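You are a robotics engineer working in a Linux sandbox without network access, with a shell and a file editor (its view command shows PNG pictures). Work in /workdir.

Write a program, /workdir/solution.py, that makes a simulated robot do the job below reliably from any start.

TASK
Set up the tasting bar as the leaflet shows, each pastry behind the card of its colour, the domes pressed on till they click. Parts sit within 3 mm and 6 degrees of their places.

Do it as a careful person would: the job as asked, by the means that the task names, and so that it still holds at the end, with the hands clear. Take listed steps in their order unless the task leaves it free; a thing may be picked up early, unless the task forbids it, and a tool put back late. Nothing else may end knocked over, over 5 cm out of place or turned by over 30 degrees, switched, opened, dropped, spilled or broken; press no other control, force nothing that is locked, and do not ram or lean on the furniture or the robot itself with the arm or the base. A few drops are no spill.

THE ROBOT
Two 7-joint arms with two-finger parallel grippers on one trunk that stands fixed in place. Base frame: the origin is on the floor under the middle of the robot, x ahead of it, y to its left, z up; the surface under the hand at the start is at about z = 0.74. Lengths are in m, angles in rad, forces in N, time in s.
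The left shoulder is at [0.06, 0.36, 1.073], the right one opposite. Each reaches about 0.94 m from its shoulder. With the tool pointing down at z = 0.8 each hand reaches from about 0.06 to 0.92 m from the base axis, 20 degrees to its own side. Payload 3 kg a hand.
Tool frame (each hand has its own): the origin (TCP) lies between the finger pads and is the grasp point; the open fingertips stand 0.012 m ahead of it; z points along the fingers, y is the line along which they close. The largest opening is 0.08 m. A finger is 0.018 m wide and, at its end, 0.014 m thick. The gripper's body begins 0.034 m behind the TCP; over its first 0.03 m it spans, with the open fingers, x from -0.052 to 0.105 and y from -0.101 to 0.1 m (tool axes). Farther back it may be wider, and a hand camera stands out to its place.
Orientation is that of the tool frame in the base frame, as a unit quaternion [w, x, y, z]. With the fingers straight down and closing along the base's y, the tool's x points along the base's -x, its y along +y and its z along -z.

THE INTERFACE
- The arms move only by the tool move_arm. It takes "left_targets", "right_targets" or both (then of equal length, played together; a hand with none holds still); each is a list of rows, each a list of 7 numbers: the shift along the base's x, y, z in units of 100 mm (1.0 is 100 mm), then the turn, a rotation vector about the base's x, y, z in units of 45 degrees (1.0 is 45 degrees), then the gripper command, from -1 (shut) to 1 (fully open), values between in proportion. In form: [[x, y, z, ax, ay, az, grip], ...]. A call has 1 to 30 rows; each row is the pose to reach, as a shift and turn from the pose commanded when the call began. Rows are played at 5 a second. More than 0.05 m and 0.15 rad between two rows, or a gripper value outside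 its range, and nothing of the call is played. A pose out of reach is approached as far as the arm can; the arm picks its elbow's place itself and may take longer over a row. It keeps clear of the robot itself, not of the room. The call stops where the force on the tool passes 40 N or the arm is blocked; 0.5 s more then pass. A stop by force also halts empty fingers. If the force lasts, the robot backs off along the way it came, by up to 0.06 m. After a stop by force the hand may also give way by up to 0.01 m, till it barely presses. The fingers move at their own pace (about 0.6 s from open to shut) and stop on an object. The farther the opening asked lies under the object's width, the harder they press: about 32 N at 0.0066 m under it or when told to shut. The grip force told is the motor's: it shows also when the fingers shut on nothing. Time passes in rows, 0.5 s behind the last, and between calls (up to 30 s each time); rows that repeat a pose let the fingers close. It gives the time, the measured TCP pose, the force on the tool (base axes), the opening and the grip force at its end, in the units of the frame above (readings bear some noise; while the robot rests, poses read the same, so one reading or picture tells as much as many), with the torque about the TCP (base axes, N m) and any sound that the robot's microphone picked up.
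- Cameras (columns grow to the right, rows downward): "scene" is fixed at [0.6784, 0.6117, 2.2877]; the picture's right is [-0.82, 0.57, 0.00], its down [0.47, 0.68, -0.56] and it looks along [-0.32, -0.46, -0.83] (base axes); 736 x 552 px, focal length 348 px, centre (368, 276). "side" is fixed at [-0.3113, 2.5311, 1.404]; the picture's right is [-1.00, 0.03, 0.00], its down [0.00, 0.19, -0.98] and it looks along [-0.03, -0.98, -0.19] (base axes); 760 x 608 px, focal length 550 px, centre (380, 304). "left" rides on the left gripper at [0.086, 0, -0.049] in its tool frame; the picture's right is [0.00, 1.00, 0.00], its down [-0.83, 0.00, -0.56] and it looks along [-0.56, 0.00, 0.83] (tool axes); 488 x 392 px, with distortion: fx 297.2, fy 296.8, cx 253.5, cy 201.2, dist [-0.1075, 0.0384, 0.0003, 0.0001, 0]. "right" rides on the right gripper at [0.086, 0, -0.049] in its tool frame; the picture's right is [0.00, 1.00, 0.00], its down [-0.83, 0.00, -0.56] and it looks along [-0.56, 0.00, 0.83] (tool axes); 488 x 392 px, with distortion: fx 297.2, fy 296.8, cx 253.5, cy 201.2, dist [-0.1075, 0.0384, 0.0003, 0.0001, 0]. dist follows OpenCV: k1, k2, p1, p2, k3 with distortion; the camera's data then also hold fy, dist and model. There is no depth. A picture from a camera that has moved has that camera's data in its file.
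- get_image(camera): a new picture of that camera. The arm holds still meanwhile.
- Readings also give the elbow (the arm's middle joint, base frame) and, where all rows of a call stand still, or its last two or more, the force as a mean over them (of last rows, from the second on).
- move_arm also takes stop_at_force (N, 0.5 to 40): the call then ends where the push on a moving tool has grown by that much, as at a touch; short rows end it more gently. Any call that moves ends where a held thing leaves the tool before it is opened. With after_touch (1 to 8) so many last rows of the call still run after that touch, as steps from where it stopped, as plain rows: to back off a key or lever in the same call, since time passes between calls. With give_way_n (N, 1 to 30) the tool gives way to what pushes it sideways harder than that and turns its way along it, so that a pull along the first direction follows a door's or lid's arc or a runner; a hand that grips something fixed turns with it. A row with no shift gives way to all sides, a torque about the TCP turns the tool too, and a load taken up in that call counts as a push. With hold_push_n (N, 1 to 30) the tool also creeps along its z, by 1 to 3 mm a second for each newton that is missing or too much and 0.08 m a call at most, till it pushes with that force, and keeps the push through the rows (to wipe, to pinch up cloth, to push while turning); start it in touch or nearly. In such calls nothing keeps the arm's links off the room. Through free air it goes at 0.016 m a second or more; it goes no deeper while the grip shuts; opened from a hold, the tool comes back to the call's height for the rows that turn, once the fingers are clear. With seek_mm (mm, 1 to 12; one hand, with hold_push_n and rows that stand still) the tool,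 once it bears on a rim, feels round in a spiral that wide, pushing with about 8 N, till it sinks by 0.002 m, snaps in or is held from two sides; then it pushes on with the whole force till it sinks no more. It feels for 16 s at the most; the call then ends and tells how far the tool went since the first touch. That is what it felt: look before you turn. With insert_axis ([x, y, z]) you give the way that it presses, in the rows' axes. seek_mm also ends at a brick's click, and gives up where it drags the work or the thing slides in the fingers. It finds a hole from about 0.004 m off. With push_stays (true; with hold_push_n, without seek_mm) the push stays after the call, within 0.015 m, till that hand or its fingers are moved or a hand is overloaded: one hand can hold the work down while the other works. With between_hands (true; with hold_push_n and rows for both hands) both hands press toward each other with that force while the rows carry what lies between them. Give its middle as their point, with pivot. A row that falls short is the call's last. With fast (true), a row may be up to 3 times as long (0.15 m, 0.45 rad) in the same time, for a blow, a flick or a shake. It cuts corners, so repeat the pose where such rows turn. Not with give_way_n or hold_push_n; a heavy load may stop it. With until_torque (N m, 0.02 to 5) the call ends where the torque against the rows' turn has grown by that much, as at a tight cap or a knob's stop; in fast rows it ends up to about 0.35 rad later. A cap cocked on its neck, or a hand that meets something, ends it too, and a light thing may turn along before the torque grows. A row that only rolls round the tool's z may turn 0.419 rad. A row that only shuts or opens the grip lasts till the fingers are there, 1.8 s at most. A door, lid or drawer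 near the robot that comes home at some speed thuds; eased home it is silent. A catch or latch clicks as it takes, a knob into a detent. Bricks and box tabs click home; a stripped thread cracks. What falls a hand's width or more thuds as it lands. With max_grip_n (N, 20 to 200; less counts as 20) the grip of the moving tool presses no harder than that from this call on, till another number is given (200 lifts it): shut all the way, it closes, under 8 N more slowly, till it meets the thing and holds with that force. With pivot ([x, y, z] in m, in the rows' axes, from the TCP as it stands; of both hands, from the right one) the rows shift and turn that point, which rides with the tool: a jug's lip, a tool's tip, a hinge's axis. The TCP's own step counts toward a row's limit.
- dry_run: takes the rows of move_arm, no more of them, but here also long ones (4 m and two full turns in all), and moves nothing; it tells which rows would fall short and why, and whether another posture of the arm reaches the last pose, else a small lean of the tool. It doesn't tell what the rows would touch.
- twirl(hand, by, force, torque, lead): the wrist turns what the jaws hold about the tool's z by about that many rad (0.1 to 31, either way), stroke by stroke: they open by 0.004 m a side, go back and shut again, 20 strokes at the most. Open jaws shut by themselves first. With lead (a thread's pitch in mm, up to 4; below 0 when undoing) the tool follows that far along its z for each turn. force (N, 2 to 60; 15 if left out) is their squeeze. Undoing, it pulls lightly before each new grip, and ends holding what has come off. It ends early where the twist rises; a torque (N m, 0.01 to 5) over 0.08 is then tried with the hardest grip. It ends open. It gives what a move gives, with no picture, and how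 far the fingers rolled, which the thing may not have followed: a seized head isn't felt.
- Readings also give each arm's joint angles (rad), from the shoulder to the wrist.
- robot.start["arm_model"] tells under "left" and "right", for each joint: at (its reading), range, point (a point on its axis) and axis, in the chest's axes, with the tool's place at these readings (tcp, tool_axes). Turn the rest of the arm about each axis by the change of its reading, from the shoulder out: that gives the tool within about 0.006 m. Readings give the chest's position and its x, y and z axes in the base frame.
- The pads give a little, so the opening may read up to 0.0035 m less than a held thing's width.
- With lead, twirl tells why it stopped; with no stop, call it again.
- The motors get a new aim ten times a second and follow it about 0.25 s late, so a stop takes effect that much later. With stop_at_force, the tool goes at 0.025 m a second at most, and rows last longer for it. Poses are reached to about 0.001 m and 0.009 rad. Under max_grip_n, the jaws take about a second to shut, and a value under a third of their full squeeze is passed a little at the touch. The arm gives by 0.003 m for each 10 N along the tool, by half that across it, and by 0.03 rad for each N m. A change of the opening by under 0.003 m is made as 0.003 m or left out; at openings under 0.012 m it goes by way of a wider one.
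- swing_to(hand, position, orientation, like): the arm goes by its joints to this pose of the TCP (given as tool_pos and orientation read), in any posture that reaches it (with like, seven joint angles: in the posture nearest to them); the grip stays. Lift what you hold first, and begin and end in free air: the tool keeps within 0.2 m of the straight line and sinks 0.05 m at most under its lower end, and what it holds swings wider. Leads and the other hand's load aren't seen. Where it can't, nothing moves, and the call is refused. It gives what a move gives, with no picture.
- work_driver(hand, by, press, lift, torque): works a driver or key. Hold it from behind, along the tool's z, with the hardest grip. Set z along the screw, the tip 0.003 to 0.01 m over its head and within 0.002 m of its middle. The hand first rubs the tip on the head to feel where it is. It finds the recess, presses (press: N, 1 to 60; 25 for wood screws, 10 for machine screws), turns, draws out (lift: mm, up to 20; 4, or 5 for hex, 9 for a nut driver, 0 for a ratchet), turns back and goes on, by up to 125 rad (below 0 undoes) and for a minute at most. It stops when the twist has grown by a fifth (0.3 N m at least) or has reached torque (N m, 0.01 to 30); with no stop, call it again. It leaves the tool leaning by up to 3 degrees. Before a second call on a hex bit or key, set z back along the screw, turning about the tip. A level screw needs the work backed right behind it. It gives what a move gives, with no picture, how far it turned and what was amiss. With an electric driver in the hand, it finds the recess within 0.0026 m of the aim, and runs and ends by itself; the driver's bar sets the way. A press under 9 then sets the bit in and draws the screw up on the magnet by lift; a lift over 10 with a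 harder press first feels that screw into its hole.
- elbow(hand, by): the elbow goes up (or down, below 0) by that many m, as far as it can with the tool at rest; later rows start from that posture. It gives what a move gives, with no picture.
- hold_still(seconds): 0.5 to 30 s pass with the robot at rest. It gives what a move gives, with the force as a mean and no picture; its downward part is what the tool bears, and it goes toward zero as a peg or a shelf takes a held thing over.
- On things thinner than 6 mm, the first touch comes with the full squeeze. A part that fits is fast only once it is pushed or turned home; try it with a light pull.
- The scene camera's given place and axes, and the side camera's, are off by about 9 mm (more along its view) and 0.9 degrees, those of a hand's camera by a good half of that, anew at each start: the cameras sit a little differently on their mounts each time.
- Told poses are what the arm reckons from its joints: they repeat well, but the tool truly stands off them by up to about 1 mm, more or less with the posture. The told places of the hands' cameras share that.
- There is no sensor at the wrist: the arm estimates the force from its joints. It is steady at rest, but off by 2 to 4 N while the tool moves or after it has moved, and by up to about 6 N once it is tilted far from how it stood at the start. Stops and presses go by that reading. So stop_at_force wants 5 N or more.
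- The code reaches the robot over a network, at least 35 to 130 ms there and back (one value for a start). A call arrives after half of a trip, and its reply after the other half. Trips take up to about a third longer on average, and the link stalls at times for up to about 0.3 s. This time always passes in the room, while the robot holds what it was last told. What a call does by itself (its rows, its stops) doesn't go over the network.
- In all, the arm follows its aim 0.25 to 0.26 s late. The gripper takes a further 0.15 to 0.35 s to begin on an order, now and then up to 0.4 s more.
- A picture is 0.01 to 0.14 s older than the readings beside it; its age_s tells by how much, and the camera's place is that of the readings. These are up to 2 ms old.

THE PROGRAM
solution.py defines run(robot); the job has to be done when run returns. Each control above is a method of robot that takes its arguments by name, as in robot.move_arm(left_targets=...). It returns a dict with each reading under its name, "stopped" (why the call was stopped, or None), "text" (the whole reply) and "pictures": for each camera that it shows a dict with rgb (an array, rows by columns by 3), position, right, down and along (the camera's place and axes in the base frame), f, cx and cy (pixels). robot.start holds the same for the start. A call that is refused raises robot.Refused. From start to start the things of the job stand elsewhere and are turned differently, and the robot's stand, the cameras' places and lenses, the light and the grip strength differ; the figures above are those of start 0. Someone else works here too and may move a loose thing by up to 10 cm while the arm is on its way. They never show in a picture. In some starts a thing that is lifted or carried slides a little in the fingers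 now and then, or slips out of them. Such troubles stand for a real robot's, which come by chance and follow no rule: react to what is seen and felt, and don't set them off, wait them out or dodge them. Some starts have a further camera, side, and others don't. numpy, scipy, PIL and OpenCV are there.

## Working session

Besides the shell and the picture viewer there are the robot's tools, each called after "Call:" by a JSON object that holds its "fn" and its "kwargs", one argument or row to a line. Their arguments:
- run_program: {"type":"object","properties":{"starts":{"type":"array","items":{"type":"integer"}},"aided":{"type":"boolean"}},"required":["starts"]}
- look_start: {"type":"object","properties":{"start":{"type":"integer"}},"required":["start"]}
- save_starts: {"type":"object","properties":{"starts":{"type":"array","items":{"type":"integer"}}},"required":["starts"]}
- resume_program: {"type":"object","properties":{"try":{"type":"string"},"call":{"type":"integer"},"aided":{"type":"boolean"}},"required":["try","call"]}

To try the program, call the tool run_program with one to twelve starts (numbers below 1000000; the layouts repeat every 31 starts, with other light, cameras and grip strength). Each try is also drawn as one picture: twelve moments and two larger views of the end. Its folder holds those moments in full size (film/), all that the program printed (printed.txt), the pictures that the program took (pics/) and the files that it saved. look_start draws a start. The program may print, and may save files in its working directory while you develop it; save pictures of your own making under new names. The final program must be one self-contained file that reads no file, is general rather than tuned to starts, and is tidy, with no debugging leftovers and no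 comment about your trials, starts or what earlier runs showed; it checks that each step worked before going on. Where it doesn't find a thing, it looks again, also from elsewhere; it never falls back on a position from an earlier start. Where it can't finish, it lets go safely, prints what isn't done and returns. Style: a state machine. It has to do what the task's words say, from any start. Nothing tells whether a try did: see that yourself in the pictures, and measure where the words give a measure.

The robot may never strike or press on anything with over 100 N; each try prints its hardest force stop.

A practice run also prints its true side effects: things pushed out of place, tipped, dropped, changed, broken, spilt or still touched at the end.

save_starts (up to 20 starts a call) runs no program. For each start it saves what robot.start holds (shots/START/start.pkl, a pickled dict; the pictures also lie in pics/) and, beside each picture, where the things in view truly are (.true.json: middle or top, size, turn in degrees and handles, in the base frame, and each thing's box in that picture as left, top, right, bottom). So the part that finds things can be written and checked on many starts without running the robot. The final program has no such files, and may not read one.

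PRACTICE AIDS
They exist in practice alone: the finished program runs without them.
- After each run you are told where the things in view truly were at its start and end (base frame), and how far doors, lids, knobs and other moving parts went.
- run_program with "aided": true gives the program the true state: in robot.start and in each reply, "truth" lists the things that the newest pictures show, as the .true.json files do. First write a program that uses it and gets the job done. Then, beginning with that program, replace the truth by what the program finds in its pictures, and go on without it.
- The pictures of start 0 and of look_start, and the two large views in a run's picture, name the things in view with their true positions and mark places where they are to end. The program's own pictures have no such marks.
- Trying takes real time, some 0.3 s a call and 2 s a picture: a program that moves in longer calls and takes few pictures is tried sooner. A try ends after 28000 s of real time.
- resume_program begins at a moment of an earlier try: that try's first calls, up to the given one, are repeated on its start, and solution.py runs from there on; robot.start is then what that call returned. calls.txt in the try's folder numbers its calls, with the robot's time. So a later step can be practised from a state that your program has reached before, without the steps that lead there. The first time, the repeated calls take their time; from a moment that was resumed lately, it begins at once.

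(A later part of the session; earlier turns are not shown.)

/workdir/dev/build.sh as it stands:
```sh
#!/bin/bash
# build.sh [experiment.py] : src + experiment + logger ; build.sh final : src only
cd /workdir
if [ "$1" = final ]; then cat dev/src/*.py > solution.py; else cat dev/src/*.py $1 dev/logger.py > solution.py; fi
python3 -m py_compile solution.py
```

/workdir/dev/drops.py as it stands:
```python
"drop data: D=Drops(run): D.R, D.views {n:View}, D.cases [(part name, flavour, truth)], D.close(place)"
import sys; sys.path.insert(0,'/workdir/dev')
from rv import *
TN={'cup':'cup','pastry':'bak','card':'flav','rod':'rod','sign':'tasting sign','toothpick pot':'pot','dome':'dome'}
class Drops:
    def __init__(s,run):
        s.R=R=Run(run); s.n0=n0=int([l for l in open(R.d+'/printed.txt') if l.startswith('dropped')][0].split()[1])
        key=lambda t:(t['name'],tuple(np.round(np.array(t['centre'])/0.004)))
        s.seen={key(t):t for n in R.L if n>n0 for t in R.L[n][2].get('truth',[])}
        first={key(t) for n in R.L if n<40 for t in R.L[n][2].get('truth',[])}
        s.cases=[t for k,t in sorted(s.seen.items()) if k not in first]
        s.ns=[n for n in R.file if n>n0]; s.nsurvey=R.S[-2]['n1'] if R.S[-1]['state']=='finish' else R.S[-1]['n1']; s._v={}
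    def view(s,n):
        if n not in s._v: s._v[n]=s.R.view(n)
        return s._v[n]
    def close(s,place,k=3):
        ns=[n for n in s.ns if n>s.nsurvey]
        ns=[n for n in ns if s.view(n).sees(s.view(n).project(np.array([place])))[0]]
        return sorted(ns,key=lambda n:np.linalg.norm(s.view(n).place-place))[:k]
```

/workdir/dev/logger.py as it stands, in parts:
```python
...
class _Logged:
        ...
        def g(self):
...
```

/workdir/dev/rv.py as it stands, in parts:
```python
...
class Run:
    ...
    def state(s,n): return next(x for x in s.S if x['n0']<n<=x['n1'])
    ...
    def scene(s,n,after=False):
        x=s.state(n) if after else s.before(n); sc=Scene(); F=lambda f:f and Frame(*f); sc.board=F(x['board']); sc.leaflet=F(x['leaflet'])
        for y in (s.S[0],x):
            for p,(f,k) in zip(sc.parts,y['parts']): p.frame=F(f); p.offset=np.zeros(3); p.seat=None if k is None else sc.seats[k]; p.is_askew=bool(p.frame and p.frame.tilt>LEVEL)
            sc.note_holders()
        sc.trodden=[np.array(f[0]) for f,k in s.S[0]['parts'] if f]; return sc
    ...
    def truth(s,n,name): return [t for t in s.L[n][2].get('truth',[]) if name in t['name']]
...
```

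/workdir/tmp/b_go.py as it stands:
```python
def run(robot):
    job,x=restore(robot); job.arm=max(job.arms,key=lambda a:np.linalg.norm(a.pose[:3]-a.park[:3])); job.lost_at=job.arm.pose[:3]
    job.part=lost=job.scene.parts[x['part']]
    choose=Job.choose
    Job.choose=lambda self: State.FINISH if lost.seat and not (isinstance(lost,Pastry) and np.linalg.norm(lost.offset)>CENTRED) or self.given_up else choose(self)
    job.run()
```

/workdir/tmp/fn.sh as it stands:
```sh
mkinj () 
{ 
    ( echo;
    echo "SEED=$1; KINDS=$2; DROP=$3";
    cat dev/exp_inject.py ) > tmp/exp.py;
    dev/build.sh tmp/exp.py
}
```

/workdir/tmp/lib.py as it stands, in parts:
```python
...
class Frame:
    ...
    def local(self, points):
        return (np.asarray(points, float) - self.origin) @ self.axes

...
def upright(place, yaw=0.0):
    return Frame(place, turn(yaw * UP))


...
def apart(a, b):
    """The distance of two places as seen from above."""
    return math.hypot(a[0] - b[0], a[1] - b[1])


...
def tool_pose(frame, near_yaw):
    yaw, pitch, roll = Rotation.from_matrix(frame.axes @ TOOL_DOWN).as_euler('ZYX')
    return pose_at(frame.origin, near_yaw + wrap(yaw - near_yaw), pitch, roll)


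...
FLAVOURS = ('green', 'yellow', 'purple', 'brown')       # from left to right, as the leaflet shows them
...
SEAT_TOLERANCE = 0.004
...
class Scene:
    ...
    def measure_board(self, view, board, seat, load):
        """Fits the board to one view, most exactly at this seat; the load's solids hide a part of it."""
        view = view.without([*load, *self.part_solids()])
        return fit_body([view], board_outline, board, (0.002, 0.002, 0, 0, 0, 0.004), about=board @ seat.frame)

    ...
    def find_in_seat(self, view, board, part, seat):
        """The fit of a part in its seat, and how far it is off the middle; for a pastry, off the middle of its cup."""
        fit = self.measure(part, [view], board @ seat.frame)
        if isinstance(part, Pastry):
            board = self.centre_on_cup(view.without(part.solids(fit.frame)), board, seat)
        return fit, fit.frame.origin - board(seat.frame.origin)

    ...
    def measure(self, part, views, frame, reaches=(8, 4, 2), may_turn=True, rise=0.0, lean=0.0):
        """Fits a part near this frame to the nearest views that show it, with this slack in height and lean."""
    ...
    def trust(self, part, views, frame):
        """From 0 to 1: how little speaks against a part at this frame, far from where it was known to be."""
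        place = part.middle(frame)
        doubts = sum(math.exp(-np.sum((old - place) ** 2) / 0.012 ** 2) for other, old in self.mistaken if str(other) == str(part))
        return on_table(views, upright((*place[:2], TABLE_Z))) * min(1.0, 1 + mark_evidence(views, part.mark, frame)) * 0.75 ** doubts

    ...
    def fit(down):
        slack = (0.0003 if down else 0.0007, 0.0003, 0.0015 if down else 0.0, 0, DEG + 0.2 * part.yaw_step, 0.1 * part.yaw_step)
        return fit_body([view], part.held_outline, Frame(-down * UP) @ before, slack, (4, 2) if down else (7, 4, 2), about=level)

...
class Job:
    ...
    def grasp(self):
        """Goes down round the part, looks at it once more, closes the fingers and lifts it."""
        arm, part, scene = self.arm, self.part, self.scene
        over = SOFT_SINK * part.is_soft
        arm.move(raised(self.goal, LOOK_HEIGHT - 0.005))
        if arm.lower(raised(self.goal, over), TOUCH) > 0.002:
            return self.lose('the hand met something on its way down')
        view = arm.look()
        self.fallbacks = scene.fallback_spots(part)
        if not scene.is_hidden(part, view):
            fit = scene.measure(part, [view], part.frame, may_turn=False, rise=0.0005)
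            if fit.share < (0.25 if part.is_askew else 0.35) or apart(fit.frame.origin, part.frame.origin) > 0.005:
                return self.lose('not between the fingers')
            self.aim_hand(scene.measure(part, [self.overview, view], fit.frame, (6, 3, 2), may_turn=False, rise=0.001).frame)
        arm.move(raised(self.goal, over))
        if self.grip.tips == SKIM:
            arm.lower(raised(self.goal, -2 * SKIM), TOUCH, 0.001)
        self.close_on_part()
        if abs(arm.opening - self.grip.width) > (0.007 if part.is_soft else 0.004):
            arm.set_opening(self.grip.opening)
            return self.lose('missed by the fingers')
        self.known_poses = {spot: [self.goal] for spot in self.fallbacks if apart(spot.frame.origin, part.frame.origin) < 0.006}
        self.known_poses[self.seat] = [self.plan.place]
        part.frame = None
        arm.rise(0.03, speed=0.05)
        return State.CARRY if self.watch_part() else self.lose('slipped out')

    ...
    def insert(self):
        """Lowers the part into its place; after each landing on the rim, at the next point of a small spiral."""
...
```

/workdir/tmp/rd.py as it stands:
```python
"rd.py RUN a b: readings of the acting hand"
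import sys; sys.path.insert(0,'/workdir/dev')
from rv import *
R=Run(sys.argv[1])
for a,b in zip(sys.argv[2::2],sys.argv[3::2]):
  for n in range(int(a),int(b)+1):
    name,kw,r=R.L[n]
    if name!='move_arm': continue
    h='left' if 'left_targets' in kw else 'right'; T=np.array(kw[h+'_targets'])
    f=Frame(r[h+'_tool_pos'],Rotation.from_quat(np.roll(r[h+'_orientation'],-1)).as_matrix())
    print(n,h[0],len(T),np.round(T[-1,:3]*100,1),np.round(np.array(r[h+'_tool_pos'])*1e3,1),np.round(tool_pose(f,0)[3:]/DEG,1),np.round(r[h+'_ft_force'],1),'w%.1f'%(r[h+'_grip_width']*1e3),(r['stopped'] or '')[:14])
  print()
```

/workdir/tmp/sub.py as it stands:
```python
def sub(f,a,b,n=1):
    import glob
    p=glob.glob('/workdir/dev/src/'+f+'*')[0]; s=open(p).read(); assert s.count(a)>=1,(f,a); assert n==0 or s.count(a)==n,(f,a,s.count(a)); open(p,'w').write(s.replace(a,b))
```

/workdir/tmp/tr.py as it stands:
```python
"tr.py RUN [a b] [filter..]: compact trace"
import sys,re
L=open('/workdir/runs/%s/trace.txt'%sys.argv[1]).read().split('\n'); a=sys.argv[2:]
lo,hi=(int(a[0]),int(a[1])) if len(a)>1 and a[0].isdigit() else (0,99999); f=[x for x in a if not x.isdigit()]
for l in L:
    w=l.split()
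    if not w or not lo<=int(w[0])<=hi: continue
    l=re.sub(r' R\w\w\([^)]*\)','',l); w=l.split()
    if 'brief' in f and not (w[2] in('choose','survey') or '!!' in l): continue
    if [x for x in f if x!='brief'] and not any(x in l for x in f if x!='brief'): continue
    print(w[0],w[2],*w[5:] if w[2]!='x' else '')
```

View /workdir/tmp/a.png

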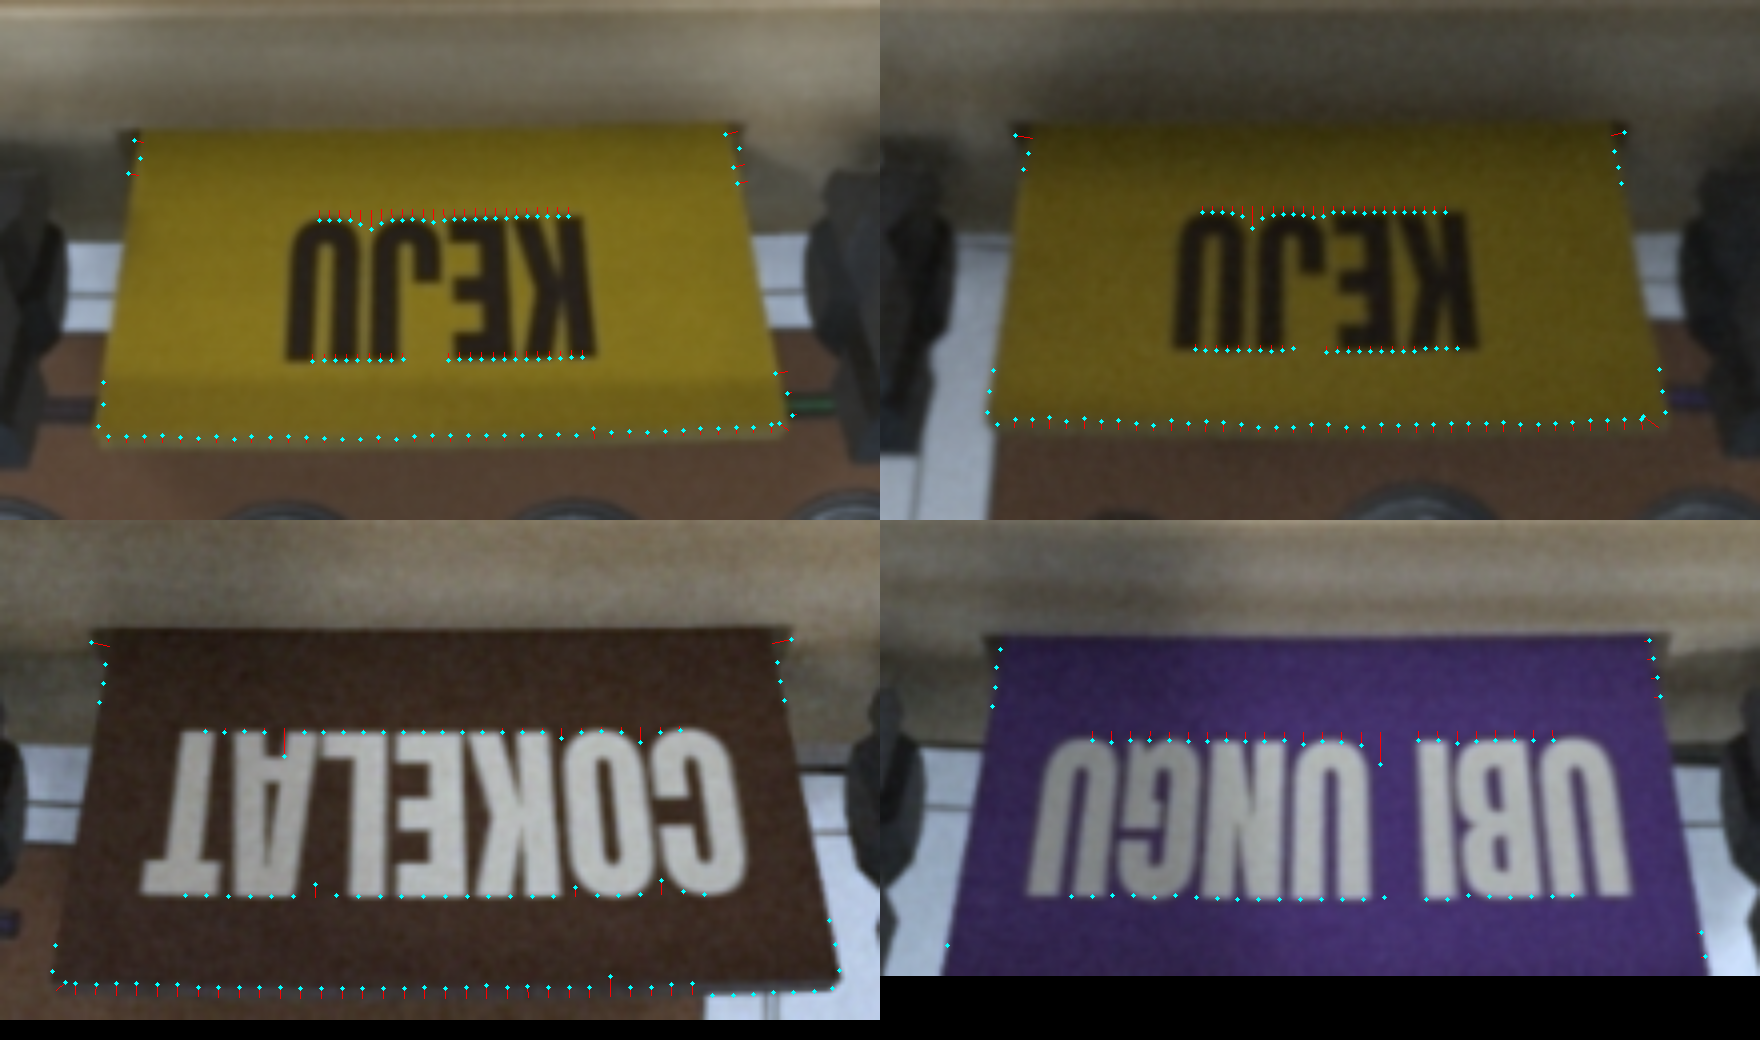

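```bash
cd /workdir; cat > tmp/q.py <<'E'
import sys; sys.path.insert(0,'/workdir/dev')
from drops import *
D={}
for run in sorted(os.listdir('/workdir/runs')):
  if run[:3] in('042','049'):
    R=Run(run); o=[]
    for i,x in enumerate(R.S):
        if x['state']=='grasp' and x['next']=='CARRY':
            n=min(m for m in R.file if m>x['n0']); v=R.view(n); ov=R.view(x['n0']); sc=R.scene(n); p=sc.parts[x['part']]
            if p.is_askew or p.name!='card': continue
            T=[t for t in R.truth(x['n0'],p.flavour+' fl')]
            if not T: continue
            s=np.sign(p.frame.origin[0]-v.place[0])
            for r1,r2 in ((.0005,.001),(0,.001),(0,0),(.0002,.0003)):
                f=sc.measure(p,[v],p.frame,may_turn=False,rise=r1); g=sc.measure(p,[ov,v],f.frame,(6,3,2),may_turn=False,rise=r2)
                D.setdefault((r1,r2),[]).append(((f.frame.origin[0]-p.frame.origin[0])*s*1e3,f.share,(g.frame.origin[0]-T[0]['centre'][0])*s*1e3,(g.frame.origin[2]-.7505)*1e3,g.share))
for k,a in D.items():
    a=np.array(a); print(k,len(a),'mean',a.mean(0).round(2),'sd',a.std(0).round(2),'min',a.min(0).round(2),'max',a.max(0).round(2))
E
python3 tmp/q.py
```

```text
(0.0005, 0.001) 72 mean [0.9  0.83 0.04 0.35 0.86] sd [1.12 0.11 0.86 0.72 0.09] min [-0.64  0.51 -2.41 -1.33  0.62] max [4.66 0.99 1.45 2.59 1.  ]
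(0, 0.001) 72 mean [0.74 0.79 0.02 0.38 0.86] sd [0.98 0.13 0.83 0.69 0.09] min [-1.29  0.48 -2.41 -1.32  0.65] max [3.2  0.99 1.34 2.56 1.  ]
(0, 0) 72 mean [0.74 0.79 0.38 0.   0.77] sd [0.98 0.13 0.65 0.   0.14] min [-1.29  0.48 -1.12  0.    0.47] max [3.2  0.99 1.82 0.   1.  ]
(0.0002, 0.0003) 72 mean [0.73 0.81 0.07 0.33 0.86] sd [0.57 0.13 0.77 0.57 0.1 ] min [-0.28  0.52 -2.33 -1.17  0.64] max [2.5  1.   1.34 1.88 1.  ]
```

```bash
cd /workdir; cat > tmp/q.py <<'E'
import sys; sys.path.insert(0,'/workdir/dev')
from drops import *
D={}
for run in sorted(os.listdir('/workdir/runs')):
  if run[:3] in('042','049','047','048'):
    R=Run(run); o=[]
    for i,x in enumerate(R.S):
        if x['state']=='grasp' and x['next']=='CARRY' and x['n0']>0:
            n=min(m for m in R.file if m>x['n0']); v=R.view(n); sc=R.scene(n); p=sc.parts[x['part']]
            for r1 in (.0005,.0002):
                f=sc.measure(p,[v],p.frame,may_turn=False,rise=r1)
                D.setdefault((p.name+'*'*p.is_askew,r1),[]).append((apart(f.frame.origin,p.frame.origin)*1e3,f.share))
for k,a in sorted(D.items()):
    a=np.array(a); print(k,len(a),'mean',a.mean(0).round(2),'worst',np.sort(a[:,0])[-3:].round(1),np.sort(a[:,1])[:3].round(2))
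E
python3 tmp/q.py; awk '$1>=100 && $1<=185' runs/049_start123/trace.txt | cut -c1-150
```

```text
('card', 0.0002) 96 mean [0.81 0.82] worst [2.1 2.6 2.6] [0.52 0.52 0.53]
('card', 0.0005) 96 mean [1.01 0.84] worst [4.  4.7 4.9] [0.51 0.59 0.62]
('cup', 0.0002) 97 mean [0.35 0.73] worst [1.  1.  1.9] [0.45 0.48 0.48]
('cup', 0.0005) 97 mean [0.42 0.76] worst [0.9 1.1 1.1] [0.49 0.5  0.55]
('dome', 0.0002) 104 mean [0.57 0.91] worst [1.6 1.9 2.6] [0.6  0.67 0.71]
('dome', 0.0005) 104 mean [0.56 0.93] worst [1.5 2.3 2.4] [0.62 0.73 0.74]
('pastry', 0.0002) 98 mean [0.54 0.78] worst [1.9 2.  2. ] [0.4  0.42 0.5 ]
('pastry', 0.0005) 98 mean [0.61 0.79] worst [1.8 1.8 4.1] [0.42 0.5  0.5 ]
('pastry*', 0.0002) 3 mean [1.2  0.54] worst [0.6 0.7 2.3] [0.25 0.56 0.8 ]
('pastry*', 0.0005) 3 mean [0.71 0.62] worst [0.3 0.7 1.2] [0.48 0.59 0.8 ]
('rod', 0.0002) 67 mean [0.39 0.93] worst [1.4 1.6 1.9] [0.69 0.69 0.71]
('rod', 0.0005) 67 mean [0.47 0.94] worst [1.6 1.7 1.9] [0.74 0.78 0.79]
('sign', 0.0002) 24 mean [0.54 0.82] worst [1.  1.1 1.3] [0.57 0.6  0.63]
('sign', 0.0005) 24 mean [0.56 0.85] worst [1.  1.1 1.3] [0.57 0.7  0.71]
('toothpick pot', 0.0002) 24 mean [0.36 0.62] worst [0.6 0.6 0.7] [0.42 0.43 0.46]
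('toothpick pot', 0.0005) 24 mean [0.38 0.64] worst [0.6 0.7 0.7] [0.41 0.46 0.48]
101 161 grasp > CARRY cup l M(-0.6,-0.3 0.70 56) H(0.0,0.0 p0.0 y0.0 0.74 45)
108 165 carry > AIM cup l
110 169 aim > INSERT cup l H(0.0,0.0 p0.0 y0.0 0.73 45) B(0.6,0.8 0.91 139) H(0.0,0.0 p0.0 y0.0 0.87 54) B(0.6,1.2 0.70 65)
114 174 insert > AIM cup l left26.8
118 174 aim > INSERT cup l H(0.0,0.0 p0.0 y0.0 0.84 51) B(0.8,1.2 0.64 60)
119 179 insert > AIM cup l left27.3
123 179 aim > INSERT cup l H(0.0,0.0 p0.0 y0.0 0.75 46) B(0.7,1.1 0.67 62)
124 185 insert > AIM cup l left28.7
129 185 aim > INSERT cup l H(0.0,0.0 p0.0 y0.0 0.82 50) B(0.5,1.3 0.77 71)
130 192 insert > AIM cup l left28.8
135 192 aim > INSERT cup l H(0.0,0.0 p0.0 y0.0 0.85 52) B(0.6,1.1 0.74 72)
136 196 insert > RELEASE cup l left21.9
139 200 release > CHECK cup l
141 200 check > CHOOSE cup l B(0.3,0.9 0.93 138) M(0.8,-0.5 1.00 48)
142 200 choose > APPROACH cup l cost 5 yaw 0>-4 pitch 0 Seat
142 206 approach > GRASP cup l M(-0.1,-0.7 0.94 75)
146 215 grasp > CARRY cup l M(-0.4,-0.0 0.68 54) H(0.0,0.0 p0.0 y0.0 0.68 42)
153 220 carry > AIM cup l
155 224 aim > INSERT cup l H(0.0,0.0 p0.0 y0.0 0.69 43) B(0.9,0.8 0.90 116) H(0.0,0.0 p0.0 y0.0 0.95 59) B(1.6,1.4 0.72 65)
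159 229 insert > AIM cup l left26.7
163 229 aim > INSERT cup l H(0.0,0.0 p0.0 y0.0 0.92 56) B(1.6,1.3 0.71 65)
164 234 insert > AIM cup l left26.7
168 234 aim > INSERT cup l H(0.0,-2.4 p0.0 y0.0 0.97 60) B(1.5,1.3 0.73 64)
169 240 insert > AIM cup l left27.2
173 240 aim > INSERT cup l H(0.0,0.0 p0.0 y0.0 0.89 55) B(1.1,1.1 0.80 71)
174 245 insert > AIM cup l left26.2
178 245 aim > INSERT cup l H(0.0,-3.9 p0.0 y0.0 0.63 40) B(1.6,1.3 0.64 58)
179 249 insert > RELEASE cup l left23.4
182 253 release > CHECK cup l
184 253 check > CHOOSE cup l B(1.2,1.1 0.84 112) M(-0.1,0.9 0.96 46)
185 253 choose > APPROACH green_pastry l cost 5 yaw 30>26 pitch 0 Seat
185 260 approach > GRASP green_pastry l M(0.6,0.5 0.95 95)
```

```bash
cd /workdir; cat > tmp/e.py <<'E'
from sub import sub
sub('50',"if fit.share < (0.25 if part.is_askew else 0.35) or apart(fit.frame.origin, part.frame.origin) > 0.005:","if fit.share < 0.27 or apart(fit.frame.origin, part.frame.origin) > 0.005 + part.play:")
sub('30',"* 0.75 ** doubts","* 0.9 ** (doubts ** 2)")
E
(cd tmp; python3 e.py); cat > tmp/po.py <<'E'
"pastry offsets from their cups: truth over time (mean of distinct readings), and as measured"
import sys; sys.path.insert(0,'/workdir/dev')
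from drops import *
for run in sys.argv[1:]:
    R=Run(run); o=[]
    for i,fl in enumerate(FLAVOURS):
        k=6+i; last=max(x['n1'] for x in R.S if x['part']==k and x['state']=='check'); seq=[]
        v=R.view(last); sc=R.scene(last,True); p=sc.parts[k]; b=sc.measure_board(v,sc.board,p.seat,[]).frame; m=sc.find_in_seat(v,b,p,p.seat)[1]*1e3
        for n in R.L:
            t=R.truth(n,fl+' bak') if n>=last else []
            c=t and [c for c in R.truth(n,'cup') if apart(c['centre'],t[0]['centre'])<.01]
            if c:
                d=tuple(np.round((np.array(t[0]['centre'])-c[0]['centre'])[:2]*1e3).astype(int).tolist())
                if not seq or seq[-1][1]!=d: seq.append((n,d))
        if math.hypot(*seq[-1][1])>1.5: o.append('%s m(%.1f,%.1f) '%(fl,*m[:2])+' '.join('%d%s%s'%(n,R.state(n)['state'][:2],d) for n,d in seq))
    print(run,*o)
E
python3 tmp/po.py $(cd runs; ls -d 049_* 042_*) | cut -c1-250
```

```text
042_start32 purple m(-0.5,-1.8) 309ch(0, -1) 364in(-1, -1) 365in(-1, -2) 367pr(-1, -1) 368pr(-1, -2) 369pr(0, -1) 376re(-1, -2)
042_start34 brown m(-0.2,-1.1) 368ch(0, -1) 389in(1, -2)
042_start36
042_start53 green m(0.8,-0.8) 230ch(0, -1) 601in(1, 0) 606in(2, 0) 608in(2, -1) 611in(2, 0) 612in(2, -1) 615pr(2, 0) 616pr(2, -1) 618re(2, 0)
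042_start54
042_start59 purple m(0.2,0.5) 292ch(0, 0) 347in(1, 1) 349pr(1, 0) 350pr(2, 1)
049_start100
049_start101
049_start103
049_start104
049_start105
049_start106
049_start112
049_start114
049_start117
049_start120
049_start122 green m(0.0,-1.1) 234ch(0, -1) 413in(0, -2) 416re(0, -1) 482in(0, -2) 483in(1, -2) 487pr(1, -1) 490re(1, -2) 511in(0, -2)
049_start123 brown m(-0.1,-0.9) 315ch(-1, -1) 334in(-2, -1) 335in(-2, -2) 336pr(-2, -1) 337pr(-1, -2) 343pr(-2, -2) 345re(-1, -2)
```

```bash
cd /workdir; cat > tmp/po2.py <<'E'
import sys; sys.path.insert(0,'/workdir/dev')
from drops import *
A=[];ims=[]
for run in sys.argv[1:]:
    R=Run(run); o=[]
    for i,fl in enumerate(FLAVOURS):
        k=6+i; last=max(x['n1'] for x in R.S if x['part']==k and x['state']=='check'); seq=[]
        v=R.view(last); sc=R.scene(last,True); p=sc.parts[k]; b=sc.measure_board(v,sc.board,p.seat,[]).frame; m=sc.find_in_seat(v,b,p,p.seat)[1]*1e3
        for n in R.L:
            t=R.truth(n,fl+' bak') if n>=last else []
            c=t and [c for c in R.truth(n,'cup') if apart(c['centre'],t[0]['centre'])<.01]
            if c: seq.append((np.array(t[0]['centre'])*1e3,np.array(c[0]['centre'])*1e3,n))
        lv=upright((0,0,0),tool_pose(v.tool,0)[3]); L=lambda d:lv.local(d)[:2]
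        A.append(np.r_[i,L(m),L(seq[0][0]-seq[0][1]),L(seq[-1][0]-seq[-1][1]),L(seq[-1][0]-seq[0][0]),L(seq[-1][1]-seq[0][1])])
        if run=='049_start123' and i==3: print([(n,a.tolist(),b.tolist()) for j,(a,b,n) in enumerate(seq) if j==0 or np.any(a!=seq[j-1][0]) or np.any(b!=seq[j-1][1])]); print(R.truth(last,fl+' bak'))
A=np.array(A); np.set_printoptions(precision=2,suppress=True)
print('meas, true at check, true at end, pastry move, cup move'); print(A[:,1:].mean(0)); print(A[:,1:].std(0)); e=A[:,1:3]-A[:,3:5]; print('err',e.mean(0),e.std(0),[e[A[:,0]==i].mean(0) for i in range(4)])
E
python3 tmp/po2.py $(cd runs; ls -d 049_* 042_*) | cut -c1-900; python3 tmp/rd.py 049_start123 331 346
```

```text
[(315, [629.0, -160.0, 779.0], [630.0, -159.0, 772.0]), (334, [628.0, -161.0, 779.0], [630.0, -160.0, 772.0]), (335, [628.0, -162.0, 779.0], [630.0, -160.0, 772.0]), (336, [628.0, -161.0, 779.0], [630.0, -160.0, 772.0]), (337, [629.0, -162.0, 779.0], [630.0, -160.0, 772.0]), (343, [629.0, -162.0, 779.0], [631.0, -160.0, 772.0]), (345, [629.0, -162.0, 779.0], [630.0, -160.0, 772.0])]
[{'name': 'brown bakpia pastry', 'centre': [0.629, -0.16, 0.779], 'size': [0.04, 0.04, 0.024], 'yaw': 78.0, 'tilt': 0, 'foot_top_z': [0.767, 0.791]}]
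meas, true at check, true at end, pastry move, cup move
[ 0.17  0.18  0.1   0.2   0.16  0.18 -0.03  0.39 -0.09  0.41]
[0.58 0.64 0.64 0.8  0.84 0.73 0.83 0.56 0.73 0.76]
err [ 0.07 -0.03] [0.68 0.43] [array([ 0.26, -0.14]), array([ 0.27, -0.05]), array([-0.35,  0.06]), array([0.09, 0.03])]
331 l 11 [ -0.2   0.5 -40. ] [ 628.3 -160.1  836.5] [-143.8    0.4   -0.4] [ 0.9 -1.7  1.2] w14.4 
333 l 2 [ 0.6  0.3 -7.7] [ 629.5 -159.7  829.4] [-143.7    0.     0. ] [ 0.  -3.3  2.4] w14.4 
334 l 15 [ -0.6  -0.1 -29.6] [ 629.1 -160.1  820.6] [-143.7    0.3    0.5] [ 2.  -3.4  3.8] w14.4 stopped in row
335 l 11 [  0.    0.  -20.8] [ 629.2 -160.3  820.6] [-143.7    0.3    0.5] [ 1.6 -2.6  4.1] w14.4 stopped in row
336 l 3 [-0.  -0.  -1.5] [ 629.  -159.6  820.5] [-143.8    0.4    0.5] [ 1.3 -1.9  4.3] w14.4 
337 l 3 [-0.  -0.  -1.5] [ 629.5 -159.9  820.4] [-143.7    0.3    0.5] [ 0.4 -1.3  6.2] w14.4 
338 l 3 [-0.  -0.  -1.5] [ 629.4 -160.1  820.4] [-143.7    0.4    0.5] [ 1.1 -1.4  7.6] w14.4 
339 l 3 [-0.  -0.  -1.5] [ 629.4 -160.3  820.3] [-143.7    0.4    0.6] [ 0.7 -2.  10.3] w14.4 
340 l 3 [-0.  -0.  -1.5] [ 629.6 -160.3  820.2] [-143.7    0.4    0.7] [ 0.4 -1.8 12. ] w14.4 
341 l 3 [-0.  -0.  -1.5] [ 630.3 -160.5  820.1] [-143.7    0.4    0.6] [-0.4 -0.8 15.4] w14.4 
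342 l 3 [-0.  -0.  -1.5] [ 630.5 -160.6  820.1] [-143.7    0.5    0.6] [ 0.5 -0.8 16.3] w14.4 
343 l 3 [-0.  -0.  -1.5] [ 630.2 -160.3  819.3] [-143.7    0.4    0.6] [ 0.4 -0.1 20.3] w14.4 
344 l 3 [0.  0.  5.5] [ 630.3 -160.3  819.4] [-143.7    0.4    0.5] [ 1.2 -1.4 10.4] w14.4 
345 l 3 [0. 0. 0.] [ 630.3 -160.2  819.5] [-143.7    0.3    0.3] [ 2.4 -3.3  1.1] w23.4 
346 l 6 [ 0.  0. 60.] [ 629.  -159.6  873.4] [-143.7    0.3    0.3] [ 0.1 -1.4 -0.8] w23.4 
```

```bash
cd /workdir; cat > tmp/e.py <<'E'
from sub import sub
sub('50',"scene.board(seat.frame.origin)) > SEAT_TOLERANCE:","scene.board(seat.frame.origin)) > 1.5 * SEAT_TOLERANCE:")
E
(cd tmp; python3 e.py); python3 tmp/mkexp.py 049_start123 676 tmp/b_go.py
```

```text
(no output)
```

Call:
{"fn": "resume_program", "kwargs": {
  "try": "049_start123",
  "call": 676,
  "aided": true
}}

```text
start 123: the program ran to its end; ended at 1111 s after 108 calls; force stops 0; side effects: none; picture: runs/050_start123/film.png
truly, at the start (base frame, m): tasting board middle [0.621, -0.071, 0.755], turned -84.0 degrees; sample cup middle [0.481, 0.103, 0.75], turned -84.0 degrees; green bakpia pastry middle [0.808, 0.156, 0.756], turned 82.0 degrees; green flavour card middle [0.783, -0.243, 0.768], turned -94.0 degrees; sample cup middle [0.548, 0.278, 0.75], turned 143.0 degrees; yellow bakpia pastry middle [0.824, 0.275, 0.756], turned 82.0 degrees; yellow flavour card middle [0.772, -0.403, 0.768], turned -94.0 degrees; sample cup middle [0.537, 0.425, 0.75], turned -131.0 degrees; purple bakpia pastry middle [0.799, 0.096, 0.756], turned 82.0 degrees; purple flavour card middle [0.788, -0.163, 0.768], turned -94.0 degrees; sample cup middle [0.69, 0.312, 0.75], turned -101.0 degrees; brown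 bakpia pastry middle [0.816, 0.215, 0.756], turned 82.0 degrees; brown flavour card middle [0.777, -0.323, 0.768], turned -94.0 degrees; sign rod middle [0.779, 0.005, 0.813], turned 94.0 degrees; sign rod middle [0.784, -0.065, 0.813], turned 94.0 degrees; tasting sign middle [0.387, 0.034, 0.762], turned 78.0 degrees
truly, at the end (base frame, m): tasting board middle [0.621, -0.071, 0.755], turned -84.0 degrees; sample cup middle [0.605, 0.074, 0.772], turned -88.0 degrees; green bakpia pastry middle [0.605, 0.073, 0.779], turned 77.0 degrees; green flavour card middle [0.554, 0.068, 0.776], turned -84.0 degrees; sample cup middle [0.614, -0.004, 0.772], turned 137.0 degrees; yellow bakpia pastry middle [0.614, -0.005, 0.779], turned 75.0 degrees; yellow flavour card middle [0.562, -0.01, 0.776], turned -84.0 degrees; sample cup middle [0.63, -0.16, 0.772], turned -136.0 degrees; purple bakpia pastry middle [0.621, -0.081, 0.779], turned 79.0 degrees; purple flavour card middle [0.569, -0.087, 0.776], turned -83.0 degrees; sample cup middle [0.622, -0.081, 0.772], turned -104.0 degrees; brown bakpia pastry middle [0.629, -0.162, 0.779], turned 77.0 degrees; brown flavour card middle [0.58, -0.165, 0.776], turned -84.0 degrees; sign rod middle [0.779, 0.005, 0.813], turned 94.0 degrees; sign rod middle [0.686, -0.164, 0.819], turned 137.0 degrees; tasting sign middle [0.387, 0.034, 0.762], turned 78.0 degrees
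Not done: rod
Not done: sign
```

```bash
cd /workdir; python3 tmp/tr.py 050_start123 0 200 | cut -c1-150; dev/build.sh dev/none.py; python3 dev/smoke.py 049_start105 | tail -2; cat dev/exp_inject.py
```

```text
0 survey rod r missing
56 choose rod r cost 25 yaw 63>86 pitch 20 Spot
56 approach rod r M(-0.2,0.3 0.89 129) M(0.2,1.1 0.91 132)
60 grasp rod r M(0.1,-0.2 0.84 108) M(0.2,0.1 0.90 114) H(0.0,0.0 p0.0 y0.0 1.00 53)
68 carry rod r
70 aim rod r H(0.0,0.0 p0.0 y0.0 0.96 51) H(0.0,0.0 p0.0 y0.0 1.00 53)
74 insert rod r left21.1
77 release rod r
79 check rod r M(0.4,-1.7 0.87 66)
80 choose rod r cost 2 yaw 86>86 pitch 0 Seat
80 approach rod r M(0.6,3.0 0.93 111)
87 grasp rod r M(-0.3,0.1 0.90 94) H(0.0,0.0 p0.0 y0.0 0.79 48)
94 carry rod r
96 aim rod r H(0.0,0.0 p0.0 y0.0 0.87 53) B(0.0,-0.4 0.96 73) H(0.0,0.0 p0.0 y0.0 0.79 48) B(0.2,-0.7 0.83 58)
100 insert rod r left19.3
103 release rod r
105 check rod r B(-1.7,-0.3 1.00 87) M(0.3,-2.3 0.89 107)
106 finish rod r
returned after 649
aim approach carry centre check choose finish grasp insert press release survey


def run(robot):
    import random
    key = int(abs(robot.start['left_tool_pos'][0]) * 1e5); rnd = random.Random(key + SEED)
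    job = Job(robot); sc = job.scene; dropped = set()
    kinds = KINDS[key % len(KINDS)] if isinstance(KINDS, list) else KINDS
    job.given_up.update(s for s in sc.seats if s.kind.name not in kinds)
    carry = Job.carry
    def carry2(self):
        part, arm = self.part, self.arm
        if part in dropped or part.name not in DROP or not isinstance(self.seat, Seat) or rnd.random() > DROP[part.name]: return carry(self)
        dropped.add(part)
        route = find_route(arm, arm.pose, raised(self.plan.place, LOOK_HEIGHT), sc.solids(), hand_body(arm.opening, part, self.held))
        if route:
            poses = spaced([arm.pose, *route], 0.18 / ROWS_A_SECOND, 0.125)
            k = rnd.randrange(min(2, len(poses) - 1), len(poses))
            if k: arm.play(poses[:k])
        arm.set_opening(self.grip.width + 0.006)
        arm.set_opening(self.grip.width + 0.02)
        return self.lose('TEST DROP')
    Job.carry = carry2
    job.run()
```

```bash
cd /workdir; . tmp/fn.sh; mkinj 11 "('cup','pastry','dome','card','toothpick pot','rod','sign')" "{'card':.5,'toothpick pot':.5,'rod':.4,'sign':.5,'pastry':.12,'dome':.12,'cup':.1}"; tail -3 tmp/exp.py
```

```text
        return self.lose('TEST DROP')
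    Job.carry = carry2
    job.run()
```

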